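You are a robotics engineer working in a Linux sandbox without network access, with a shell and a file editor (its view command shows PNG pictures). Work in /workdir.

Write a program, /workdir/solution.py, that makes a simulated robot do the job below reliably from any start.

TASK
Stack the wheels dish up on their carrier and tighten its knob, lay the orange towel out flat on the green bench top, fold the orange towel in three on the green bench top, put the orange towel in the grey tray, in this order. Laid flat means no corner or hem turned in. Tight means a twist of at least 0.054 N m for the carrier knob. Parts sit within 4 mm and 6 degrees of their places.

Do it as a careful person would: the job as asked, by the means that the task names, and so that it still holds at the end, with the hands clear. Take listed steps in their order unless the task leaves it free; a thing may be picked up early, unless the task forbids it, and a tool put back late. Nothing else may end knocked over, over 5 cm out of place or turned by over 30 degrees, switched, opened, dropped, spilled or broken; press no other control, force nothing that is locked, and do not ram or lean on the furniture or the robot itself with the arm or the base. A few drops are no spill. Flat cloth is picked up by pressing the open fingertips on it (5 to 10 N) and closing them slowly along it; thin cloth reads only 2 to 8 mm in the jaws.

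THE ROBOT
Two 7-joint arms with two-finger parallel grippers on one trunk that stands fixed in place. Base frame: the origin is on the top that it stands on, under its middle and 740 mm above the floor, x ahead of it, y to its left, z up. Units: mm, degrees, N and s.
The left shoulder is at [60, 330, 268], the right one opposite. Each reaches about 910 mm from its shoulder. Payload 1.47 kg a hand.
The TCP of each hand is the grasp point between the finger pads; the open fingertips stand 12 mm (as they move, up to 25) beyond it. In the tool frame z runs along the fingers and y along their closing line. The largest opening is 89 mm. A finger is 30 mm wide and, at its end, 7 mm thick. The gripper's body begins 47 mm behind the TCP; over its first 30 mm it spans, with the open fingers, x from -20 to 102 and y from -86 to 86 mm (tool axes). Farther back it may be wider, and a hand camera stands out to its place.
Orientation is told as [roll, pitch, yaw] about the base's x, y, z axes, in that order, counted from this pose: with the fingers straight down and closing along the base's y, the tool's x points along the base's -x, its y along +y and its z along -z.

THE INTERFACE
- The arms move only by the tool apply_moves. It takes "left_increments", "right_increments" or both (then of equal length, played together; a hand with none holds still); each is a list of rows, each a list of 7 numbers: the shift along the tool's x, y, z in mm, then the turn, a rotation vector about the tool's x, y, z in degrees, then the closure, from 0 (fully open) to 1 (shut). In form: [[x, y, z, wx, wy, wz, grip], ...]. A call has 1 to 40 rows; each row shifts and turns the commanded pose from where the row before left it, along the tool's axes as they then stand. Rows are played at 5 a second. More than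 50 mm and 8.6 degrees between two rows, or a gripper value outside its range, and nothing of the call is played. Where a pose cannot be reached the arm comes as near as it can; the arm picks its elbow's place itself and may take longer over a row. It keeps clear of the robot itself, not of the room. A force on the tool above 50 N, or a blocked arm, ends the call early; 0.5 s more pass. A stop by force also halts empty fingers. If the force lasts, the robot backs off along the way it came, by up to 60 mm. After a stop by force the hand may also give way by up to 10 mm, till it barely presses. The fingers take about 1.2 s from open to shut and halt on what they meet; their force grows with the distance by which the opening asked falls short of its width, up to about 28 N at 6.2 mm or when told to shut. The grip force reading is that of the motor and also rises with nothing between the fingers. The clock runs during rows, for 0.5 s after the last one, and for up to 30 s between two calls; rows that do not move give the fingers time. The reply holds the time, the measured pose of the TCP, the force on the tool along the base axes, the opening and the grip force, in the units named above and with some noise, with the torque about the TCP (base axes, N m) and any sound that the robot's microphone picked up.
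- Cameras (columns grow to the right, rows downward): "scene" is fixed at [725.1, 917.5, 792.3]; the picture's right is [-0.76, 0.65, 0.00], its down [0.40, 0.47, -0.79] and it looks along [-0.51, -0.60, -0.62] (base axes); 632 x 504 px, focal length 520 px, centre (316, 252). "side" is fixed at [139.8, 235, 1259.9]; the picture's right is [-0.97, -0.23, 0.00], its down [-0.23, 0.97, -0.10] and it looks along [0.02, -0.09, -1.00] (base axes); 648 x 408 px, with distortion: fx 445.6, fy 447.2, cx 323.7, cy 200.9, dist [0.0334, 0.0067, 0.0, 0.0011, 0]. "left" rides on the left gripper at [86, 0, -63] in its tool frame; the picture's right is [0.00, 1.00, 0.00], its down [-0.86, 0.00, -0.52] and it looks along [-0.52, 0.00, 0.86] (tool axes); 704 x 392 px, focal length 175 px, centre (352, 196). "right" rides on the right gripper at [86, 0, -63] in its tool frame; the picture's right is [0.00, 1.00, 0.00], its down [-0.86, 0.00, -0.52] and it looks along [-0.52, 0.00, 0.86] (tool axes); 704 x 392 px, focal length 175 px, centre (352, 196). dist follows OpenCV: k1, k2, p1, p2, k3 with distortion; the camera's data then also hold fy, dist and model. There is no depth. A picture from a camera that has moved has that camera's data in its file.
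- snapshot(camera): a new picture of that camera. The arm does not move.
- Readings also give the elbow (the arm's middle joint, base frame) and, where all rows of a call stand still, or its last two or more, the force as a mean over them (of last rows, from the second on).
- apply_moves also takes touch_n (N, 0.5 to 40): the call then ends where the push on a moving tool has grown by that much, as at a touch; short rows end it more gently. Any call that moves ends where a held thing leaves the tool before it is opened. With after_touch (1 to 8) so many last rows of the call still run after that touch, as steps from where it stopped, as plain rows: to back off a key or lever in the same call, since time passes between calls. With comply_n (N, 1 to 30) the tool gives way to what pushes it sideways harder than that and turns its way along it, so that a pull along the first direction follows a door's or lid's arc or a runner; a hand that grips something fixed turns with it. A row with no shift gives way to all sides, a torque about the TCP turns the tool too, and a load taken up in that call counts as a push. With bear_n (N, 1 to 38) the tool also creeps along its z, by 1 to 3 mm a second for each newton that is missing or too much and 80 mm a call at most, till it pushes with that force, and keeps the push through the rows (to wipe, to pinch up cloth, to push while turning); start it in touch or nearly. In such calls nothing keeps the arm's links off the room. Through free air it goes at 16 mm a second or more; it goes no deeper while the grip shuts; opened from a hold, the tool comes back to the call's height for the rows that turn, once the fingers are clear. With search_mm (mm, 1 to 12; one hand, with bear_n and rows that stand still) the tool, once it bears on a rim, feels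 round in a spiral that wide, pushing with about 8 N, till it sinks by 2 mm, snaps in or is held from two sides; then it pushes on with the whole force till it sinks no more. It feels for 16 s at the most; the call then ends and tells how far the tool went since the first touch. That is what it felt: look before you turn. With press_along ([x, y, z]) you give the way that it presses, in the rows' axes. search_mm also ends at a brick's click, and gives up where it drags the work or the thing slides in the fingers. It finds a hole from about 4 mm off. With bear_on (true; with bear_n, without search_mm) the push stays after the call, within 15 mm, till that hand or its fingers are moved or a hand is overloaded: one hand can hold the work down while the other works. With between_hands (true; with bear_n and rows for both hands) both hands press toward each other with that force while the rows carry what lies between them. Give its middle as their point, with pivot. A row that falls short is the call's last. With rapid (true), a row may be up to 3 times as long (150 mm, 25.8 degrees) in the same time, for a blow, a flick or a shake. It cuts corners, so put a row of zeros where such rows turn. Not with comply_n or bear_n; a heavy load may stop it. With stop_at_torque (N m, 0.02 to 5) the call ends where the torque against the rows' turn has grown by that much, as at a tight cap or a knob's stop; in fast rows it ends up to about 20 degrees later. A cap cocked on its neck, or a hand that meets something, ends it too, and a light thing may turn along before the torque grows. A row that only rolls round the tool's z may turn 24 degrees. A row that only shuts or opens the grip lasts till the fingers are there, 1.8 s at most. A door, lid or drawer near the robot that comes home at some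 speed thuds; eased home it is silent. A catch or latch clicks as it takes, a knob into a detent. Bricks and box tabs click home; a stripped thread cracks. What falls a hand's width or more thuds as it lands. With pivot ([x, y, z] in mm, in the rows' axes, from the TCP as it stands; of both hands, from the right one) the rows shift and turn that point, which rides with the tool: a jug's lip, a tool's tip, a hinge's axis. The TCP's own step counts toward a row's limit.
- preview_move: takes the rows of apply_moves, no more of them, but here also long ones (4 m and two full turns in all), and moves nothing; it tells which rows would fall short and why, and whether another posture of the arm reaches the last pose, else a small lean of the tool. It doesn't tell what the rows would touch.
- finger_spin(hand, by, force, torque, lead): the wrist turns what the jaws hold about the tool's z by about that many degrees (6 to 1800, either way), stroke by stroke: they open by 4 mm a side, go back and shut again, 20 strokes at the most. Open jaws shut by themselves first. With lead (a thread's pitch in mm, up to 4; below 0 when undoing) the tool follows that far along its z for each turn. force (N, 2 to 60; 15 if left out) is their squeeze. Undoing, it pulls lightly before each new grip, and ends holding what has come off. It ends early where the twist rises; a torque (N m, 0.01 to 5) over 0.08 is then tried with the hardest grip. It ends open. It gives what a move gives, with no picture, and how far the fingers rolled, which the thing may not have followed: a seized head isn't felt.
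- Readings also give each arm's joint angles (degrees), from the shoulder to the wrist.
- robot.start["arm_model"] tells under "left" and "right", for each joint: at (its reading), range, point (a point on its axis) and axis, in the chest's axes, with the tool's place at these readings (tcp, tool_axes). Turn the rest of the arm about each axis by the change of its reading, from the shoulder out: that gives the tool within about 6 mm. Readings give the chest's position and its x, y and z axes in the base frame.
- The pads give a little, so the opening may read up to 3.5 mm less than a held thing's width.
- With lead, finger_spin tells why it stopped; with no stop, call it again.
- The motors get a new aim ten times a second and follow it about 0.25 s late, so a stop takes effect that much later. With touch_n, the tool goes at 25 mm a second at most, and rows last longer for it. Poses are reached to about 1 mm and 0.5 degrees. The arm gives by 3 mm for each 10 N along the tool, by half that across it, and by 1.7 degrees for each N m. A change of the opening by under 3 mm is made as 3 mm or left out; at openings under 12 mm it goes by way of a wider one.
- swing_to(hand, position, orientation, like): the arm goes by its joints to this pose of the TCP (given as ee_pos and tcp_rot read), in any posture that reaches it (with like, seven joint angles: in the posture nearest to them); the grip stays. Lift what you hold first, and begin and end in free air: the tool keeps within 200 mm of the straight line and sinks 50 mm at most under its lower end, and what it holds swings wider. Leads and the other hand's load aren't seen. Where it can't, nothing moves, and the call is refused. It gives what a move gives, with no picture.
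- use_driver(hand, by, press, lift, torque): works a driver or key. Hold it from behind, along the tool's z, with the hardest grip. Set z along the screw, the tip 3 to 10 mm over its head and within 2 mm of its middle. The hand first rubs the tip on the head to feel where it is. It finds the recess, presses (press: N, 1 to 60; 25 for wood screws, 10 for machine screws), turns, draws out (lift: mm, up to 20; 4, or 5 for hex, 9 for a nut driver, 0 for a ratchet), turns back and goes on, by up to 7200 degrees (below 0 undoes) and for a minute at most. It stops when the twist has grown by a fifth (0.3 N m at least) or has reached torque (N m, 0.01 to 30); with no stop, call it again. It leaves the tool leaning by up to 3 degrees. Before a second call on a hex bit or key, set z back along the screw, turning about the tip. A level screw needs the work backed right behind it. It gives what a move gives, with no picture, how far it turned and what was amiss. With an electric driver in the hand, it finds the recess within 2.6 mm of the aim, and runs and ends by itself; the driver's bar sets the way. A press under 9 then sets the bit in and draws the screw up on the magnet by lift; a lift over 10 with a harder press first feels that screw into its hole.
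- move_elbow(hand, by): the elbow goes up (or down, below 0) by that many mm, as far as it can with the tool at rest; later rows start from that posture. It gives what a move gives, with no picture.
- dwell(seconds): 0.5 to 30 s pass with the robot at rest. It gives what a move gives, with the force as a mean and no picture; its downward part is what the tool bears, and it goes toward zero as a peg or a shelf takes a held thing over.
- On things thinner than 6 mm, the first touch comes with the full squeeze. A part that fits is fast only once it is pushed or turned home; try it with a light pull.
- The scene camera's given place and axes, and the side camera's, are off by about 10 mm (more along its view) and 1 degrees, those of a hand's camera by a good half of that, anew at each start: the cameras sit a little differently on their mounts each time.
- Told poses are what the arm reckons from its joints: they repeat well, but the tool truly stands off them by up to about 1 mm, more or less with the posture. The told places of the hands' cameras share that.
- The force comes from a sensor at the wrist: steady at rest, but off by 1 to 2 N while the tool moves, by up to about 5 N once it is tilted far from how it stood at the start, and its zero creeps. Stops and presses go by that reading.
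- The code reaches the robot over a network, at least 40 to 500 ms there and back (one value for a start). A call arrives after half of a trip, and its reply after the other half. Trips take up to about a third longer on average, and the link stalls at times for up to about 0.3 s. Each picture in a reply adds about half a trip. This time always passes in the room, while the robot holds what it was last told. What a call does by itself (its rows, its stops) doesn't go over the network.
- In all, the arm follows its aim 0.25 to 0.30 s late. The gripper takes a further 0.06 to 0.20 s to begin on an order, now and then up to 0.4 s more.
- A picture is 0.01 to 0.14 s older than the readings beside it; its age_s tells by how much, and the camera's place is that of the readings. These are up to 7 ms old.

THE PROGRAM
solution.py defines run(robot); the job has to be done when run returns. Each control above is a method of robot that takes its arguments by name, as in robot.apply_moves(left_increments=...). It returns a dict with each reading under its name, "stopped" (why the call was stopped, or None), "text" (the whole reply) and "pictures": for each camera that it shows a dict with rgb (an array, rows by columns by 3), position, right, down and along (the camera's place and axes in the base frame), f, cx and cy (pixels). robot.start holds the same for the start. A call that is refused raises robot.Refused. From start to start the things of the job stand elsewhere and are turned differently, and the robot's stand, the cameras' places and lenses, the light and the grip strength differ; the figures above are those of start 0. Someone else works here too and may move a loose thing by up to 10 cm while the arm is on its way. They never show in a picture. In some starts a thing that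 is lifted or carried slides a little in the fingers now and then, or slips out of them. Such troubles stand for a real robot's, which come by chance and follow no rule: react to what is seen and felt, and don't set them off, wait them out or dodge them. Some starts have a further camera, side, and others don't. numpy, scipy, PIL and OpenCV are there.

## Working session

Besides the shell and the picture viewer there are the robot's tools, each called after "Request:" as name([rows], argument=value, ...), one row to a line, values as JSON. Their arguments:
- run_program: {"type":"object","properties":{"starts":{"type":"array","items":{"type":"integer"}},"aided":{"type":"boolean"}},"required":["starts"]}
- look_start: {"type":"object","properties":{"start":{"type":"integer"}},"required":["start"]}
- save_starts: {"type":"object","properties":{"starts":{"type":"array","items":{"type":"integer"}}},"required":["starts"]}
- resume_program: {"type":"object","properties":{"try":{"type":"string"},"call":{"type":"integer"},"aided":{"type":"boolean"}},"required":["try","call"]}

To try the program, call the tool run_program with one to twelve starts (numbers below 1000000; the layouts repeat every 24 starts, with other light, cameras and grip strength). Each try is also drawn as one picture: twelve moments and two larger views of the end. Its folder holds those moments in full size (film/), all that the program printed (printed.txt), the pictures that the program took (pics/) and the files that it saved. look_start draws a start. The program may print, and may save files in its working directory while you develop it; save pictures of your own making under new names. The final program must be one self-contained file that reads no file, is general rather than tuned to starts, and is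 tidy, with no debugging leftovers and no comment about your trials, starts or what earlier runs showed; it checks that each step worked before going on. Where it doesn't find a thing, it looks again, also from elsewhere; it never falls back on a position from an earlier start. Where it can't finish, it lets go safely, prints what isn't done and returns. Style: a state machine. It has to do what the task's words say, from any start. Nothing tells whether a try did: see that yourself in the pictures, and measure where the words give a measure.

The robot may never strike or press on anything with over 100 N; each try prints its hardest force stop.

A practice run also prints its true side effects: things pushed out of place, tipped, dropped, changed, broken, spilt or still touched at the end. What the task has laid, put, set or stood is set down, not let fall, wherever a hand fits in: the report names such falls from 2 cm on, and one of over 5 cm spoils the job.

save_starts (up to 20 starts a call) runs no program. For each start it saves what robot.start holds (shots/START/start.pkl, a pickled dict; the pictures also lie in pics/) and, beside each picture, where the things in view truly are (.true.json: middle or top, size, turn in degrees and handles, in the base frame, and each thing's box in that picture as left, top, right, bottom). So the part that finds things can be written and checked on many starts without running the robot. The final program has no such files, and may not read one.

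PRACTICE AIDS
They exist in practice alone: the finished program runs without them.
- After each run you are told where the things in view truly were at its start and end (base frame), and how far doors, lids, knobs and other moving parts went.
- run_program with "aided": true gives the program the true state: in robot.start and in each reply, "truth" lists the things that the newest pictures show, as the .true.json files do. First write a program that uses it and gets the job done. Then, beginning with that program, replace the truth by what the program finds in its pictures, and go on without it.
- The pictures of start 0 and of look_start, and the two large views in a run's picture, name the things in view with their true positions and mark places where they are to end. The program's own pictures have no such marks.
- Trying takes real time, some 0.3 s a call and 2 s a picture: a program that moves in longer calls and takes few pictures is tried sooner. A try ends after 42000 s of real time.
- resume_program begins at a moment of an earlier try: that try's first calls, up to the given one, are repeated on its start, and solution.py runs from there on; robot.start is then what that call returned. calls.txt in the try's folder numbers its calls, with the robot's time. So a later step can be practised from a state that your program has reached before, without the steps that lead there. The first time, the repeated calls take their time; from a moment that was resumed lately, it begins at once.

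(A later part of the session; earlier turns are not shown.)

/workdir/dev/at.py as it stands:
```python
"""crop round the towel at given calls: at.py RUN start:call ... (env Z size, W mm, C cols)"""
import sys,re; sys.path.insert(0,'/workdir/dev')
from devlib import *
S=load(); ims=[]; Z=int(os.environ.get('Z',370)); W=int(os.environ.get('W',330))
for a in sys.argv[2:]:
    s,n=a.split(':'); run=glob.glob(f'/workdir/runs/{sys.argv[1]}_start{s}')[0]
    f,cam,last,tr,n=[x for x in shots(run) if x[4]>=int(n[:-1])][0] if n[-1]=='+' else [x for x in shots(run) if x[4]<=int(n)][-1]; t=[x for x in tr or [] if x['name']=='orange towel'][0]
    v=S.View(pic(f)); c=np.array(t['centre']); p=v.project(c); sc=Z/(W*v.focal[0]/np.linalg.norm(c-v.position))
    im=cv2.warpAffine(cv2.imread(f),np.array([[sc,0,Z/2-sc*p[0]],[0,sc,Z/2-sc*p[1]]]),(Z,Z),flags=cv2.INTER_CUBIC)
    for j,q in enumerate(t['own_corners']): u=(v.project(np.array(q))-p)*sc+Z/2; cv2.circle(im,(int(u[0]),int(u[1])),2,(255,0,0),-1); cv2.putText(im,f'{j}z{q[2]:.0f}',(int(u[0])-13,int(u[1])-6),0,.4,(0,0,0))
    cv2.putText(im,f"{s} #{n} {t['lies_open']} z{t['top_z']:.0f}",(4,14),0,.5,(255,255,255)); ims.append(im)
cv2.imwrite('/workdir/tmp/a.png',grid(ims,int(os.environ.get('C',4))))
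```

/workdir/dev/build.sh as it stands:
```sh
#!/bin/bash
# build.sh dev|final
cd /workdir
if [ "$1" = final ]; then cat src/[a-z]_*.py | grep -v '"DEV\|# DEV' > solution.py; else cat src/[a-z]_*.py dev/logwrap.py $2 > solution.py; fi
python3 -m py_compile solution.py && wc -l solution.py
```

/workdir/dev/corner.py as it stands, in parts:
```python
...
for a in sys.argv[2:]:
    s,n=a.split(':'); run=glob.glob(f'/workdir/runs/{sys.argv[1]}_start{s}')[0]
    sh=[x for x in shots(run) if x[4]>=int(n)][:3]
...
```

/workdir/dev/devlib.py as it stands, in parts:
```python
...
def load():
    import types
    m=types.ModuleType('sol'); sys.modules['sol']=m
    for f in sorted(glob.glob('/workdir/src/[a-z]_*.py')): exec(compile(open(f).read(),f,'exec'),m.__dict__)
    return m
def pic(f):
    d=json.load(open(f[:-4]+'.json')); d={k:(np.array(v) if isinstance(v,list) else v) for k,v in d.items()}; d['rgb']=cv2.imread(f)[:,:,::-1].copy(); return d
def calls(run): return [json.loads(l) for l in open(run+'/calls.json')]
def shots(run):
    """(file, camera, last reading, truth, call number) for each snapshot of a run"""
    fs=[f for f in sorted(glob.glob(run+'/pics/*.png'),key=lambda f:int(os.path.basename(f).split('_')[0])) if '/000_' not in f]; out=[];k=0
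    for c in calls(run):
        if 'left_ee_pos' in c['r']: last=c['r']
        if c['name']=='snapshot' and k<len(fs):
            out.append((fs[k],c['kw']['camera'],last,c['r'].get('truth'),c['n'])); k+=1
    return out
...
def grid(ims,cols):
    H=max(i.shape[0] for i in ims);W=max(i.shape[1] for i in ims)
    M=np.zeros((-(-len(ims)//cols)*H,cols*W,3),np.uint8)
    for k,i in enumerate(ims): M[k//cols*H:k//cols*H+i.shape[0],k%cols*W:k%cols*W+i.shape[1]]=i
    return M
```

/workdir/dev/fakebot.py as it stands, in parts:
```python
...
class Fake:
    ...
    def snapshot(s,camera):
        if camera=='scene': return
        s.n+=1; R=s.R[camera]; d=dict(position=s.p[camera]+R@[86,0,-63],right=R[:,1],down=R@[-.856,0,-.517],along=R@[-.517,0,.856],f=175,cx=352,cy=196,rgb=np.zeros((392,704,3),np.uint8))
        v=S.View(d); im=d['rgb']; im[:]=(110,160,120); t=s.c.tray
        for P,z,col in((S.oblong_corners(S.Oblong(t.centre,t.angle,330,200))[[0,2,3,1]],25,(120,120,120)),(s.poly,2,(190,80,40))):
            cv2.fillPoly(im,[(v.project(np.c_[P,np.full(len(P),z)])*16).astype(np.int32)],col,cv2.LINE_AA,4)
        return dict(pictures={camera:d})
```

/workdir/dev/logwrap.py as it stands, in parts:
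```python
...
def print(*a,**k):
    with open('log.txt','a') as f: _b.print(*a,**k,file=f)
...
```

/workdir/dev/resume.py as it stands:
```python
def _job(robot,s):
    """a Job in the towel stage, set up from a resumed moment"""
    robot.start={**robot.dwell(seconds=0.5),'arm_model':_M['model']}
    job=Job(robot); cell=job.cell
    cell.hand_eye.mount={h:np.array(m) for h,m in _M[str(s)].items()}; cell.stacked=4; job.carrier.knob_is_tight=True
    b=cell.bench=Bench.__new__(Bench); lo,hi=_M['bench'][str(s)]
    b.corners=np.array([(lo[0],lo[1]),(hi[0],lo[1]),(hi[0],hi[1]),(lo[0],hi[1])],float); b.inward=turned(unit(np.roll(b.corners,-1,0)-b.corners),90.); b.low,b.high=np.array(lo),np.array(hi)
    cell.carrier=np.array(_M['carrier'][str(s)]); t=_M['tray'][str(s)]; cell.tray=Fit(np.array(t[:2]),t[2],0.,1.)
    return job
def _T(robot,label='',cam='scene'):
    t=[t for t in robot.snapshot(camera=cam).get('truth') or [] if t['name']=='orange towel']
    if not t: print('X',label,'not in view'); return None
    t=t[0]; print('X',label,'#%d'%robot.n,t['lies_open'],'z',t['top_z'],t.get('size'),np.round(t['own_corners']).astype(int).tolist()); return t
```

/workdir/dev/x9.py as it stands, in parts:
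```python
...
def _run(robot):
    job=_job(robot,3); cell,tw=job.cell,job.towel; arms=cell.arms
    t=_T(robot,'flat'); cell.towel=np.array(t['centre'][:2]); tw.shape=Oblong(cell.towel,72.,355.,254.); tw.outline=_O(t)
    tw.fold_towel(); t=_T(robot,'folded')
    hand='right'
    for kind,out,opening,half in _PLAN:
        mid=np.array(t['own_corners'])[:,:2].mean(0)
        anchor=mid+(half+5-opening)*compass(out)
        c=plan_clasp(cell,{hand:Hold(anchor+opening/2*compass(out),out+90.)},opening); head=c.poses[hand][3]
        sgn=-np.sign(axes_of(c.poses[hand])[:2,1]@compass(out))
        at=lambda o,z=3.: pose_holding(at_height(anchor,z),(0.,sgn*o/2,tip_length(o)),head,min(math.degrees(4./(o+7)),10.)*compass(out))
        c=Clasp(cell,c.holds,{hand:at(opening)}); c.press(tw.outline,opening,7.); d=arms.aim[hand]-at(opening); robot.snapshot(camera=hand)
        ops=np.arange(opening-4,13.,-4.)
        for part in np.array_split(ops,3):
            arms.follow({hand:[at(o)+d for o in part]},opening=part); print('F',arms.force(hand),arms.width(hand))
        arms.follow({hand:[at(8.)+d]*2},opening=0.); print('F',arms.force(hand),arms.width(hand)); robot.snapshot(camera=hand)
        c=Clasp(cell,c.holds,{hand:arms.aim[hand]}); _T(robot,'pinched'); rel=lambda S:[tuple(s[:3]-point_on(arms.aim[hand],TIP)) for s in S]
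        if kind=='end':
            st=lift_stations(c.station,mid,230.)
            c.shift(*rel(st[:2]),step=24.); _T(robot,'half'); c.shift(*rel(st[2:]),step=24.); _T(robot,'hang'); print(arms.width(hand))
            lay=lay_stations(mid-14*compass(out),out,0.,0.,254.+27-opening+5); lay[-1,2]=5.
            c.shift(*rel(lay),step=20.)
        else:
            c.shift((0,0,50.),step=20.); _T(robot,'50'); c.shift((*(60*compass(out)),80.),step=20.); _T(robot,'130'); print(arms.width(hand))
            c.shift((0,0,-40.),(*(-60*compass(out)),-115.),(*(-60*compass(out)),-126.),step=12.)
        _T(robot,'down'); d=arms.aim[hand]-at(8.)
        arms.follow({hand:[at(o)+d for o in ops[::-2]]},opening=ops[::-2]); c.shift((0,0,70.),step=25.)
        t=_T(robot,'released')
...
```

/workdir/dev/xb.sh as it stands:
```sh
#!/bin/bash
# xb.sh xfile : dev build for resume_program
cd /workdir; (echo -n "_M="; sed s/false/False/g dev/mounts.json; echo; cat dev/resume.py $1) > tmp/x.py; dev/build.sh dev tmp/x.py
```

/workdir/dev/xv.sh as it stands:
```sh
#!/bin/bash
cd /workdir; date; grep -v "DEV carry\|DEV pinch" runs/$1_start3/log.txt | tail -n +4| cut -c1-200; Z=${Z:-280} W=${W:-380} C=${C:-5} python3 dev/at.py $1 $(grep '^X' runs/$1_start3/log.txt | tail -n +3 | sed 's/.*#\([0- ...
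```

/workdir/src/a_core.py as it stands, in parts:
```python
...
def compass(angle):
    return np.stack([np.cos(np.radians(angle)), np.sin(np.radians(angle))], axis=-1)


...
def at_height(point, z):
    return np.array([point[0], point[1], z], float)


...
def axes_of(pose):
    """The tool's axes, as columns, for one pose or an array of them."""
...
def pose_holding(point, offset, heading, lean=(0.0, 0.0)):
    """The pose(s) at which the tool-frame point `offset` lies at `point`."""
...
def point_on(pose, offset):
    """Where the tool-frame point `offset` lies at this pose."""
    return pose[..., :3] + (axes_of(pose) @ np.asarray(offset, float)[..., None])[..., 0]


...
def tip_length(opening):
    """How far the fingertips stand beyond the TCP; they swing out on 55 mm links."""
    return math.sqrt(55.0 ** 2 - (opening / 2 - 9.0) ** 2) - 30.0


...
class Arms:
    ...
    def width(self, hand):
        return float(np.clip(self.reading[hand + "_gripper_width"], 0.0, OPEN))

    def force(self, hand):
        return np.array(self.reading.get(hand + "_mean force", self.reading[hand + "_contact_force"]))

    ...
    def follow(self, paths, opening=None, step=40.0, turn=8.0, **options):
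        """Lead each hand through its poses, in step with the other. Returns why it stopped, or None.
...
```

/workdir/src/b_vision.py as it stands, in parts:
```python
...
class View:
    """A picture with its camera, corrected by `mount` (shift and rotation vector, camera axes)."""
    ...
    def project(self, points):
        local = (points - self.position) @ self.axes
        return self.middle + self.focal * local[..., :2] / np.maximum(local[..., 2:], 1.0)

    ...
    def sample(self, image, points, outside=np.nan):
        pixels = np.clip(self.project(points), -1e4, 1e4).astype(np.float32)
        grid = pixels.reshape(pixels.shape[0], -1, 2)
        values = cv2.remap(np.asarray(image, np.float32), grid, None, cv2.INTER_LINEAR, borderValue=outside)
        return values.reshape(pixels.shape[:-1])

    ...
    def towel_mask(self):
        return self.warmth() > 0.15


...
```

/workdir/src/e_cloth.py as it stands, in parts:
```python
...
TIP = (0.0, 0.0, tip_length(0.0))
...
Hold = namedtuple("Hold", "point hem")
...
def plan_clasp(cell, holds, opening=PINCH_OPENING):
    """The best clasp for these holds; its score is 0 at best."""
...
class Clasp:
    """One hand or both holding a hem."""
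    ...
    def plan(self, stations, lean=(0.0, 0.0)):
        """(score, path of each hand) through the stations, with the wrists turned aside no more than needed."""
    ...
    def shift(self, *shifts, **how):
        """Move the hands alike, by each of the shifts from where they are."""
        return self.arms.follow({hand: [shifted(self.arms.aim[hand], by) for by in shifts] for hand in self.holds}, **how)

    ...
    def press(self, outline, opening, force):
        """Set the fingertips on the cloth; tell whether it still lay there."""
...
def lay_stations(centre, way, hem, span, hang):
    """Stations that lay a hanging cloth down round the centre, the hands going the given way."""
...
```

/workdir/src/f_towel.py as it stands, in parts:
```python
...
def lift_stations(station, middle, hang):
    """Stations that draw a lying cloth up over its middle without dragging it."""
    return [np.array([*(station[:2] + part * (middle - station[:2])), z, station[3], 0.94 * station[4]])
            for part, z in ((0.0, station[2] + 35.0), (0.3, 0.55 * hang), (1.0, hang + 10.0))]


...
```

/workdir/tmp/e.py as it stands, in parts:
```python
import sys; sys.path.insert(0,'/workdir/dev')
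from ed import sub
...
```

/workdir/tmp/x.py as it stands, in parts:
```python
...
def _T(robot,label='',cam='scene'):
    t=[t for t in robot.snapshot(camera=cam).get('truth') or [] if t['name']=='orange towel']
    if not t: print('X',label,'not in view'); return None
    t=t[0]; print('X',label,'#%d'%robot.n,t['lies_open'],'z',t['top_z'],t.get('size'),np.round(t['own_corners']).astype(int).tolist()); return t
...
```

View /workdir/tmp/a.png

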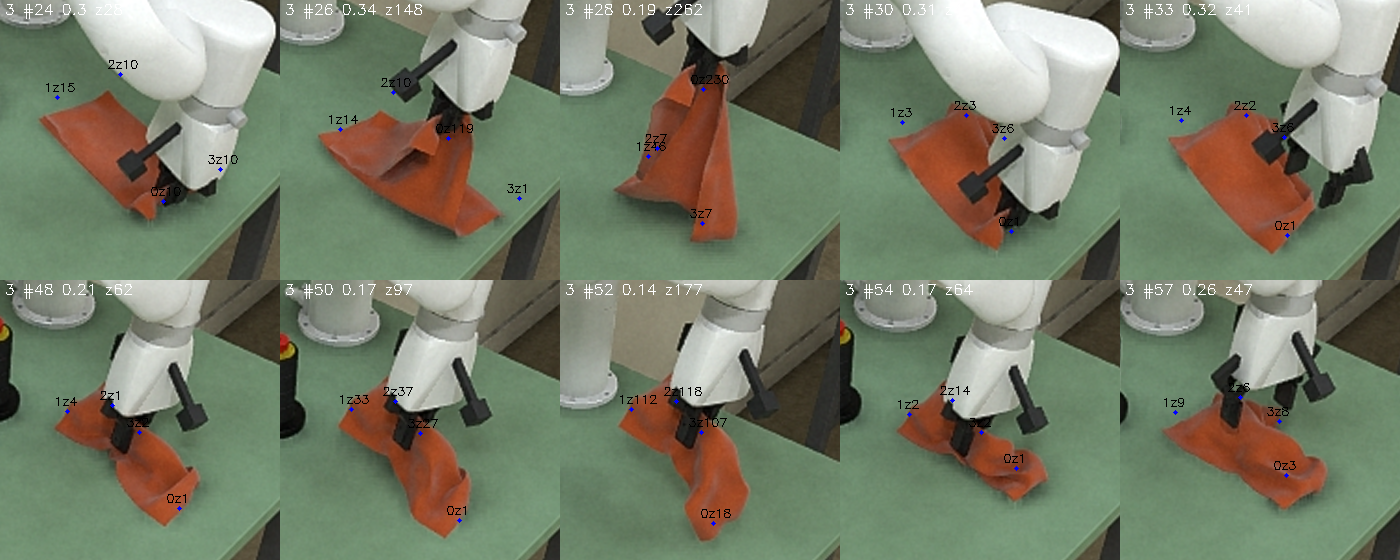

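```bash
cd /workdir; python3 - <<'E'
import sys; sys.path.insert(0,'/workdir/dev')
from devlib import *
ims=[]
for f,cam,last,tr,n in shots('runs/013_start3'):
    if cam=='right' and n>12:
        im=cv2.resize(cv2.imread(f)[150:330,232:472],None,fx=2,fy=2,interpolation=cv2.INTER_CUBIC); im=(255*(im/255.)**0.7).astype(np.uint8); cv2.putText(im,str(n),(5,20),0,.7,(255,255,255)); ims.append(im)
cv2.imwrite('tmp/a.png',grid(ims[:6],3))
E
```

```text
(no output)
```

View /workdir/tmp/a.png

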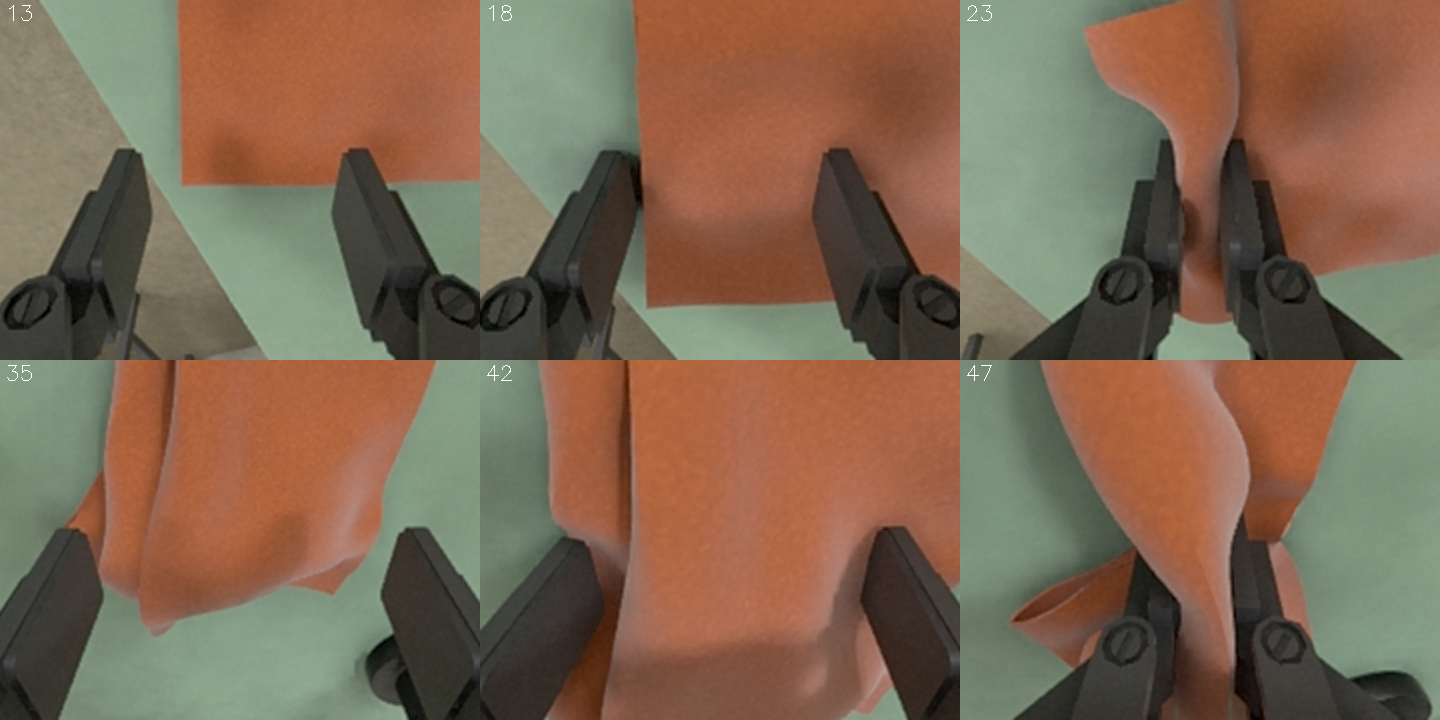

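```bash
cd /workdir; python3 - <<'E'
s=open('dev/x9.py').read()
s=s[:s.index("    hand='right'")]+'''    hand='right'; end=-18.; laid=0
    for twist,opening in _PLAN:
        oc=np.array(t['own_corners'])[:,:2]; mid=oc.mean(0); edge=(oc[0]+oc[3])/2; out=end+twist
        anchor=edge+(4+15*abs(math.sin(math.radians(twist))))*compass(end)-opening*compass(out)
        c=plan_clasp(cell,{hand:Hold(anchor+opening/2*compass(out),out+90.)},opening); head=c.poses[hand][3]
        sgn=-np.sign(axes_of(c.poses[hand])[:2,1]@compass(out))
        at=lambda o,z=3.: pose_holding(at_height(anchor,z),(0.,sgn*o/2,tip_length(o)),head,min(math.degrees(4./(o+7)),8.)*compass(out))
        c=Clasp(cell,c.holds,{hand:at(opening)}); c.press(tw.outline,opening,7.); d=arms.aim[hand]-at(opening)
        ops=np.arange(opening-4,13.,-4.)
        arms.follow({hand:[at(o)+d for o in [*ops,7.,7.]]},opening=[*ops,0.,0.]); print('F',twist,opening,arms.force(hand),arms.width(hand)); robot.snapshot(camera=hand)
        c=Clasp(cell,c.holds,{hand:arms.aim[hand]}); rel=lambda S:[tuple(s[:3]-point_on(arms.aim[hand],TIP)) for s in S]
        c.shift((*(-15*compass(end)),55.),step=16.); u=_T(robot,'test %.1f'%arms.width(hand)); robot.snapshot(camera=hand)
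        if u['own_corners'][3][2]>18 and arms.width(hand)<10.5:
            st=lift_stations(c.station,mid,240.)
            c.shift(*rel(st[1:]),step=24.); _T(robot,'hang %.1f'%arms.width(hand))
            free=254.-(edge-anchor)@compass(end)
            lay=lay_stations(mid+(free+27-254)/2*compass(end),end,0.,0.,free+27); lay[-1,2]=5.
            c.shift(*rel(lay),step=20.); _T(robot,'down'); laid+=1
        else: c.shift((*(15*compass(end)),-53.),step=16.)
        d=arms.aim[hand]-at(7.)
        arms.follow({hand:[at(o)+d for o in [*ops[::-2],opening+8]]},opening=[*ops[::-2],opening+8]); c.shift((0,0,60.),step=25.)
        t=_T(robot,'released')
        if laid==2: break
_PLAN=[(20.,56.),(-20.,66.),(0.,50.),(35.,70.),(0.,74.)]
'''
open('dev/x9.py','w').write(s)
E
dev/xb.sh dev/x9.py
```

```text
2020 solution.py
```

Request:
resume_program(try="008_start3", call=199, aided=true)

```text
start 3: the program ran to its end; ended at 583 s after 47 calls; force stops 0; side effects: none; picture: runs/014_start3/film.png
truly, at the start (base frame, mm): wheel carrier middle [136.0, 75.0, 64.0], turned 125.0 degrees; dish wheel middle [290.0, -54.0, 13.0], turned -165.0 degrees; dish wheel middle [440.0, 162.0, 13.0], turned 128.0 degrees; dish wheel middle [336.0, 91.0, 13.0], turned -127.0 degrees; dish wheel middle [218.0, 235.0, 13.0], turned -35.0 degrees; carrier knob middle [103.0, -84.0, 9.0], turned 60.0 degrees; orange towel middle [332.0, -292.0, 14.0], its own corners [[269.0, -350.0, 1.0], [234.0, -283.0, 1.0], [490.0, -277.0, 3.0], [382.0, -424.0, 1.0]], 42% lying open; green bench top top [180.0, -220.0, 0.0], turned 90.0 degrees; grey tray top [286.0, -557.0, 4.0], turned 69.0 degrees; grey tray middle [286.0, -557.0, 13.0], turned 69.0 degrees
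truly, at the end (base frame, mm): wheel carrier middle [137.0, 76.0, 64.0], turned 112.0 degrees; dish wheel middle [138.0, 76.0, 79.0], turned -159.0 degrees; dish wheel middle [137.0, 76.0, 105.0], turned 119.0 degrees; dish wheel middle [137.0, 76.0, 53.0], turned -139.0 degrees; dish wheel middle [138.0, 76.0, 27.0], turned -33.0 degrees; carrier knob middle [137.0, 76.0, 126.0], turned -70.0 degrees; orange towel middle [380.0, 135.0, 5.0], its own corners [[474.0, 33.0, 1.0], [255.0, 141.0, 38.0], [345.0, 215.0, 1.0], [510.0, 121.0, 1.0]], 32% lying open; green bench top top [180.0, -220.0, 0.0], turned 90.0 degrees; grey tray top [286.0, -557.0, 4.0], turned 69.0 degrees
```

```bash
cd /workdir; dev/xv.sh 014
```

```text
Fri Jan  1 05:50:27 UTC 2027
X folded #11 0.35 z 25.0 None [[479, 19, 1], [250, 120, 13], [285, 219, 5], [525, 126, 1]]
F 20.0 56.0 [ 2.2 -0.1  5.1] 7.3
X test 6.8 #21 0.29 z 84.0 None [[445, 31, 84], [245, 121, 14], [282, 219, 5], [477, 113, 59]]
X hang 6.8 #24 0.07 z 279.0 None [[389, 79, 279], [353, 110, 43], [409, 200, 25], [416, 170, 248]]
X down #26 0.3 z 39.0 None [[467, 53, 34], [255, 108, 39], [327, 205, 1], [497, 141, 3]]
X released #29 0.33 z 34.0 None [[483, 49, 10], [253, 105, 34], [327, 205, 1], [505, 147, 1]]
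F -20.0 66.0 [1.5 0.3 4. ] 9.2
X test 8.8 #39 0.27 z 80.0 None [[442, 84, 50], [247, 112, 34], [320, 211, 1], [480, 160, 58]]
X hang 8.8 #42 0.07 z 276.0 None [[395, 71, 245], [320, 95, 48], [424, 147, 21], [433, 142, 260]]
X down #44 0.3 z 37.0 None [[465, 46, 3], [254, 140, 37], [345, 215, 1], [504, 121, 4]]
X released #47 0.32 z 38.0 None [[474, 33, 1], [255, 141, 38], [345, 215, 1], [510, 121, 1]]
```

View /workdir/tmp/a.png

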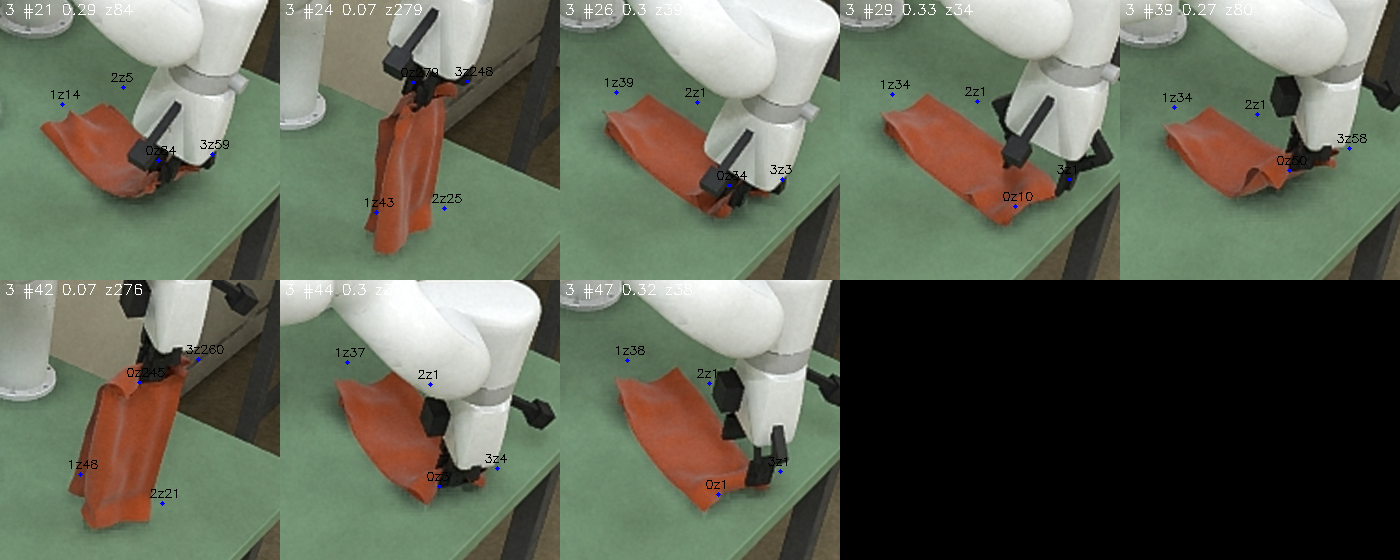

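```bash
cd /workdir; python3 dev/story.py 008 7 9 1 4 6 15 | awk '/^==/{f=0} /FOLD/{f=1} !f' | cut -c1-175
```

```text
== 7
  !! 51 BRING_OVER_ROD: stopped in row 3 (left hand): the held thing left the tool; the commanded pose is now the meas
  !! 106 BRING_OVER_ROD: stopped in row 5 (left hand): the held thing left the tool; the commanded pose is now the meas => #179 0.38 z48 94 234 117 109 | 272 167 37
 LIFT#179 t340 span 204 same 0 => #197 0.71 z25 89 328 248 316 | 335 246 69
 LIFT#201 t408 !! LIFT_TOWEL: the towel slipped out span 0 same 360 => #214 0.56 z20 95 290 61 348 | 368 164 55
 LIFT#214 t465 span 278 same 0 => #234 0.69 z28 204 159 195 303 | 317 257 67
 LIFT#236 t529 span 169 same 180 => #248 0.89 z22 218 215 197 335 | 345 254 88
 LIFT#248 t576 span 0 same 0 => #259 0.58 z23 170 248 187 230 | 409 164 56
 LIFT#259 t613 span 268 same 180 => #274 0.58 z34 226 241 155 235 | 311 255 57
 LIFT#276 t671 span 219 same 0 => #296 0.86 z21 214 257 238 320 | 345 258 85
 LIFT#298 t726 w [2.9 0.9] => #308 0.88 z17 211 275 243 319 | 350 256 87
 LIFT#308 t753 span 207 same 180 => #321 0.87 z24 219 256 237 334 | 335 258 87
 LIFT#321 t812 span 0 same 0 => #332 0.55 z27 166 258 205 221 | 415 180 55
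 LIFT#332 t856 span 133 same 0 => #346 0.57 z36 179 188 126 214 | 326 208 56 !! Not done: lay the towel out flat, fold the towel in three, put the tow
== 9
  !! 104 SET_ASIDE: stopped in row 5 (left hand): the held thing left the tool; the commanded pose is now the measured  => #199 0.37 z63 101 198 139 126 | 249 203 38
 LIFT#199 t351 span 196 same 0 => #231 0.9 z24 256 346 183 339 | 349 254 89
 LIFT#231 t422 span 240 same 180 !! LAY_TOWEL: stopped in row 39 (right hand): the held thing left the too span 0 same 0 => #247 0.58 z32 94 295 88 306 | 375 176 58
 LIFT#247 t496 span 347 same 0 => #262 0.66 z31 228 306 38 267 | 328 237 64
 LIFT#264 t549 w [0.  3.3] => #276 0.68 z34 234 312 43 258 | 333 249 67
 LIFT#276 t578 span 0 same 360 => #288 0.42 z30 130 204 129 228 | 368 136 41
 LIFT#288 t621 span 0 same 360 => #298 0.39 z33 199 181 198 185 | 374 134 37
 LIFT#298 t659 span 275 same 0 => #312 0.51 z35 92 269 235 155 | 286 241 49
 LIFT#314 t711 span 215 same 180 => #332 0.9 z18 250 306 250 340 | 343 256 91 | 248 249 0 0 332 312
 SMOO#336 t777 358 45.0 0 => #343 0.98 z12 254 339 252 351 | 354 255 96 | 252 248 0 0 346 337
== 1 => #152 0.32 z65 90 235 192 49 | 242 192 31
 LIFT#152 t256 span 230 same -40 => #175 0.79 z21 220 279 250 230 | 312 263 78
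 LIFT#175 t319 span 221 same -40 => #186 0.78 z30 250 247 225 239 | 297 260 79
 LIFT#186 t366 span 217 same 140 => #197 0.94 z15 236 349 244 330 | 348 257 92 | 245 239 0 14 345 326
 SMOO#201 t415 322 35.0 -6 => #208 1.0 z11 248 354 249 344 | 358 258 98 | 249 247 0 0 352 343
 SMOO#212 t437 321 0.0 -4
 LIFT#212 t437 span 224 same 140 => #224 0.97 z12 239 334 248 335 | 347 261 95 | 247 253 0 0 328 332
 SMOO#228 t488 321 35.0 -6 => #235 1.0 z11 240 347 252 342 | 358 259 98 | 251 252 0 0 341 339
== 4 => #135 0.3 z59 99 199 101 64 | 241 163 31
 LIFT#135 t276 span 183 same -35 => #157 0.65 z34 235 220 153 189 | 278 245 65
 LIFT#157 t342 span 214 same 145 => #169 0.96 z16 243 333 253 343 | 348 260 95 | 253 259 0 0 318 338
 SMOO#175 t395 332 40.0 -4 => #182 1.0 z10 246 349 254 351 | 355 260 99 | 253 244 0 1 346 350
 SMOO#186 t417 332 0.0 -3
 LIFT#186 t417 span 220 same -35 => #200 0.97 z14 250 344 249 336 | 346 261 95 | 250 249 0 6 332 341
 SMOO#204 t472 147 15.0 -13 => #215 0.99 z11 252 348 252 344 | 353 263 98 | 250 252 2 1 342 346
 SMOO#219 t496 148 15.0 -13 => #233 0.99 z9 252 348 252 349 | 351 260 97 | 248 248 1 0 343 344
 SMOO#238 t523 148 20.0 -16 => #248 1.0 z9 253 348 252 349 | 355 263 99 | 251 252 1 0 346 346
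 LIFT#252 t545 span 234 same -35 => #264 0.97 z19 254 344 235 337 | 356 262 97 | 253 249 0 5 334 340
 SMOO#268 t591 145 15.0 -9 => #281 0.99 z12 252 350 248 351 | 353 261 97 | 251 252 1 0 349 346
== 6 => #143 0.4 z54 117 240 160 150 | 261 213 39
 LIFT#143 t246 span 204 same 40 => #161 0.95 z21 255 327 178 348 | 351 261 94 | 250 206 0 0 343 331
 SMOO#165 t312 228 20.0 -19 => #177 0.97 z20 255 340 184 351 | 359 258 96 | 252 209 0 0 348 346
 SMOO#181 t342 229 25.0 -13 => #196 0.97 z20 256 341 183 351 | 360 262 96 | 251 212 0 0 349 344
 SMOO#200 t375 229 0.0 -9
 LIFT#200 t375 span 229 same 220 => #217 0.95 z15 252 334 247 330 | 346 263 95 | 242 261 1 4 339 335
 SMOO#221 t438 581 15.0 -11 => #232 0.97 z9 256 328 246 324 | 343 260 94 | 252 242 3 0 335 338
 SMOO#236 t469 580 5.0 -8
 LIFT#236 t469 span 237 same 220 => #259 0.93 z16 242 317 251 310 | 333 263 92 | 246 265 0 1 322 322
 SMOO#265 t536 400 45.0 -6 => #274 0.97 z10 248 326 254 324 | 342 261 95 | 250 252 0 0 335 334
== 15
  !! 94 CHECK_CARRIER: no loose wheel is in view => #161 0.39 z66 103 252 223 100 | 256 203 39
 LIFT#161 t315 span 222 same 0 => #192 0.97 z15 253 347 246 340 | 352 255 96 | 249 250 0 1 334 342
 SMOO#196 t390 180 45.0 -3 => #206 1.0 z10 257 351 248 352 | 355 256 98 | 251 244 0 2 349 347
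 SMOO#210 t419 180 20.0 -6 => #221 1.0 z10 258 351 248 352 | 354 258 98 | 255 246 0 1 348 348
 SMOO#225 t450 180 5.0 -12
 LIFT#225 t450 span 231 same 180 => #239 0.98 z15 241 349 251 348 | 348 257 95 | 248 239 1 15 343 343
 SMOO#243 t508 361 45.0 -3 => #250 1.0 z9 250 351 254 353 | 356 258 98 | 252 248 1 2 350 349
```

```bash
cd /workdir; cat > dev/plan.py <<'E'
"""rectified top views: plan.py RUN start:call ... (x up, y left)"""
import sys,re; sys.path.insert(0,'/workdir/dev')
from devlib import *
S=load(); ims=[]; Z=int(os.environ.get('Z',330)); W=int(os.environ.get('W',450))
for a in sys.argv[2:]:
    s,n=a.split(':'); run=glob.glob(f'/workdir/runs/{sys.argv[1]}_start{s}')[0]
    f,cam,last,tr,n=[x for x in shots(run) if x[4]>=int(n)][0]; t=[x for x in tr or [] if x['name']=='orange towel'][0]
    v=S.View(pic(f)); c=np.array(t['centre']); u=np.linspace(W/2,-W/2,Z); g=np.stack(np.broadcast_arrays(c[0]+u[:,None],c[1]+u[None],3.),-1)
    im=cv2.remap(cv2.imread(f),v.project(g).astype(np.float32),None,cv2.INTER_CUBIC); m=v.sample(v.towel_mask(),g,0.)>.5
    im=np.clip(im*(215/np.percentile(im[m][:,2],95)),0,255).astype(np.uint8)
    for j,q in enumerate(t['own_corners']): p=(Z/2-(np.array(q[:2])-c[:2])*Z/W)[::-1].astype(int); cv2.circle(im,tuple(map(int,p)),2,(255,0,0),-1); cv2.putText(im,f'{j}z{q[2]:.0f}',(int(p[0])-13,int(p[1])-6),0,.4,(0,0,0))
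    cv2.putText(im,f"{s} #{n} {t['lies_open']} z{t['top_z']:.0f}",(4,14),0,.5,(255,255,255)); ims.append(im)
cv2.imwrite('/workdir/tmp/a.png',grid(ims,int(os.environ.get('C',4))))
E
python3 dev/plan.py 008 7:197 7:248 7:296 7:321 9:231 6:177 6:232 6:274 1:175 1:186 18:193 18:206
```

```text
(no output)
```

View /workdir/tmp/a.png

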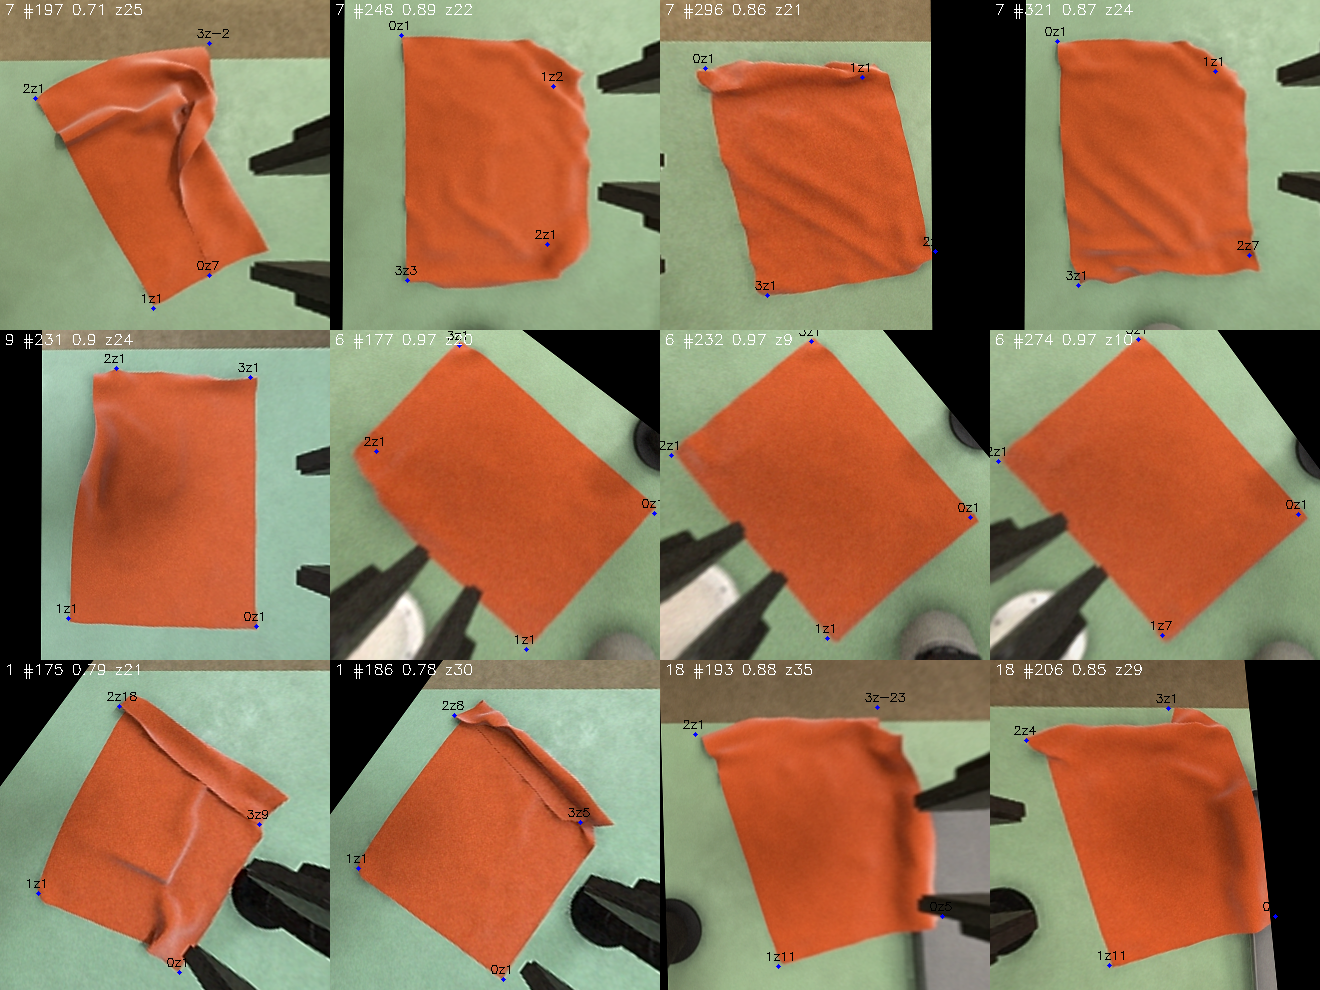

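```bash
cd /workdir; python3 - <<'E'
import sys; sys.path.insert(0,'dev')
from devlib import *
for s in (6,1,15,0,14,4):
    last=None; o=[]
    for c in calls(f'runs/008_start{s}'):
        for t in c['r'].get('truth') or []:
            if t['name']=='wheel carrier' and 'centre' in t:
                v=np.array([*t['centre'][:2],t['yaw']])
                if last is not None and np.abs(v-last).max()>1.5: o.append(f"#{c['n']} {c['name'][:6]} {[k for k in c['kw'] if 'incr' not in k][-1:]} {v-last}")
                last=v
        if c['name']=='finger_spin': o.append('SPIN '+c['r']['stopped'][:150])
    print(s,' | '.join(o))
E
```

```text
6 #138 finger ['lead'] [  0.   1. -19.] | SPIN the twist at the wrist rose to the torque asked for
1 #147 finger ['lead'] [  0.   0. -16.] | SPIN the twist at the wrist rose to the torque asked for
15 #74 apply_ ['search_mm'] [-8.  7. -1.] | #156 finger ['lead'] [ 0.  0. -2.] | SPIN the twist at the wrist rose to the torque asked for
0 #119 apply_ ['stop_at_torque'] [ 1. -1. -3.] | #146 finger ['lead'] [ -1.   0. -14.] | SPIN the twist at the wrist rose to the torque asked for
14 #53 apply_ ['search_mm'] [0. 2. 0.] | #130 finger ['lead'] [  1.   0. -12.] | SPIN the twist at the wrist rose to the torque asked for
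4 #130 finger ['lead'] [ 0.  0. -6.] | SPIN the twist at the wrist rose to the torque asked for
```

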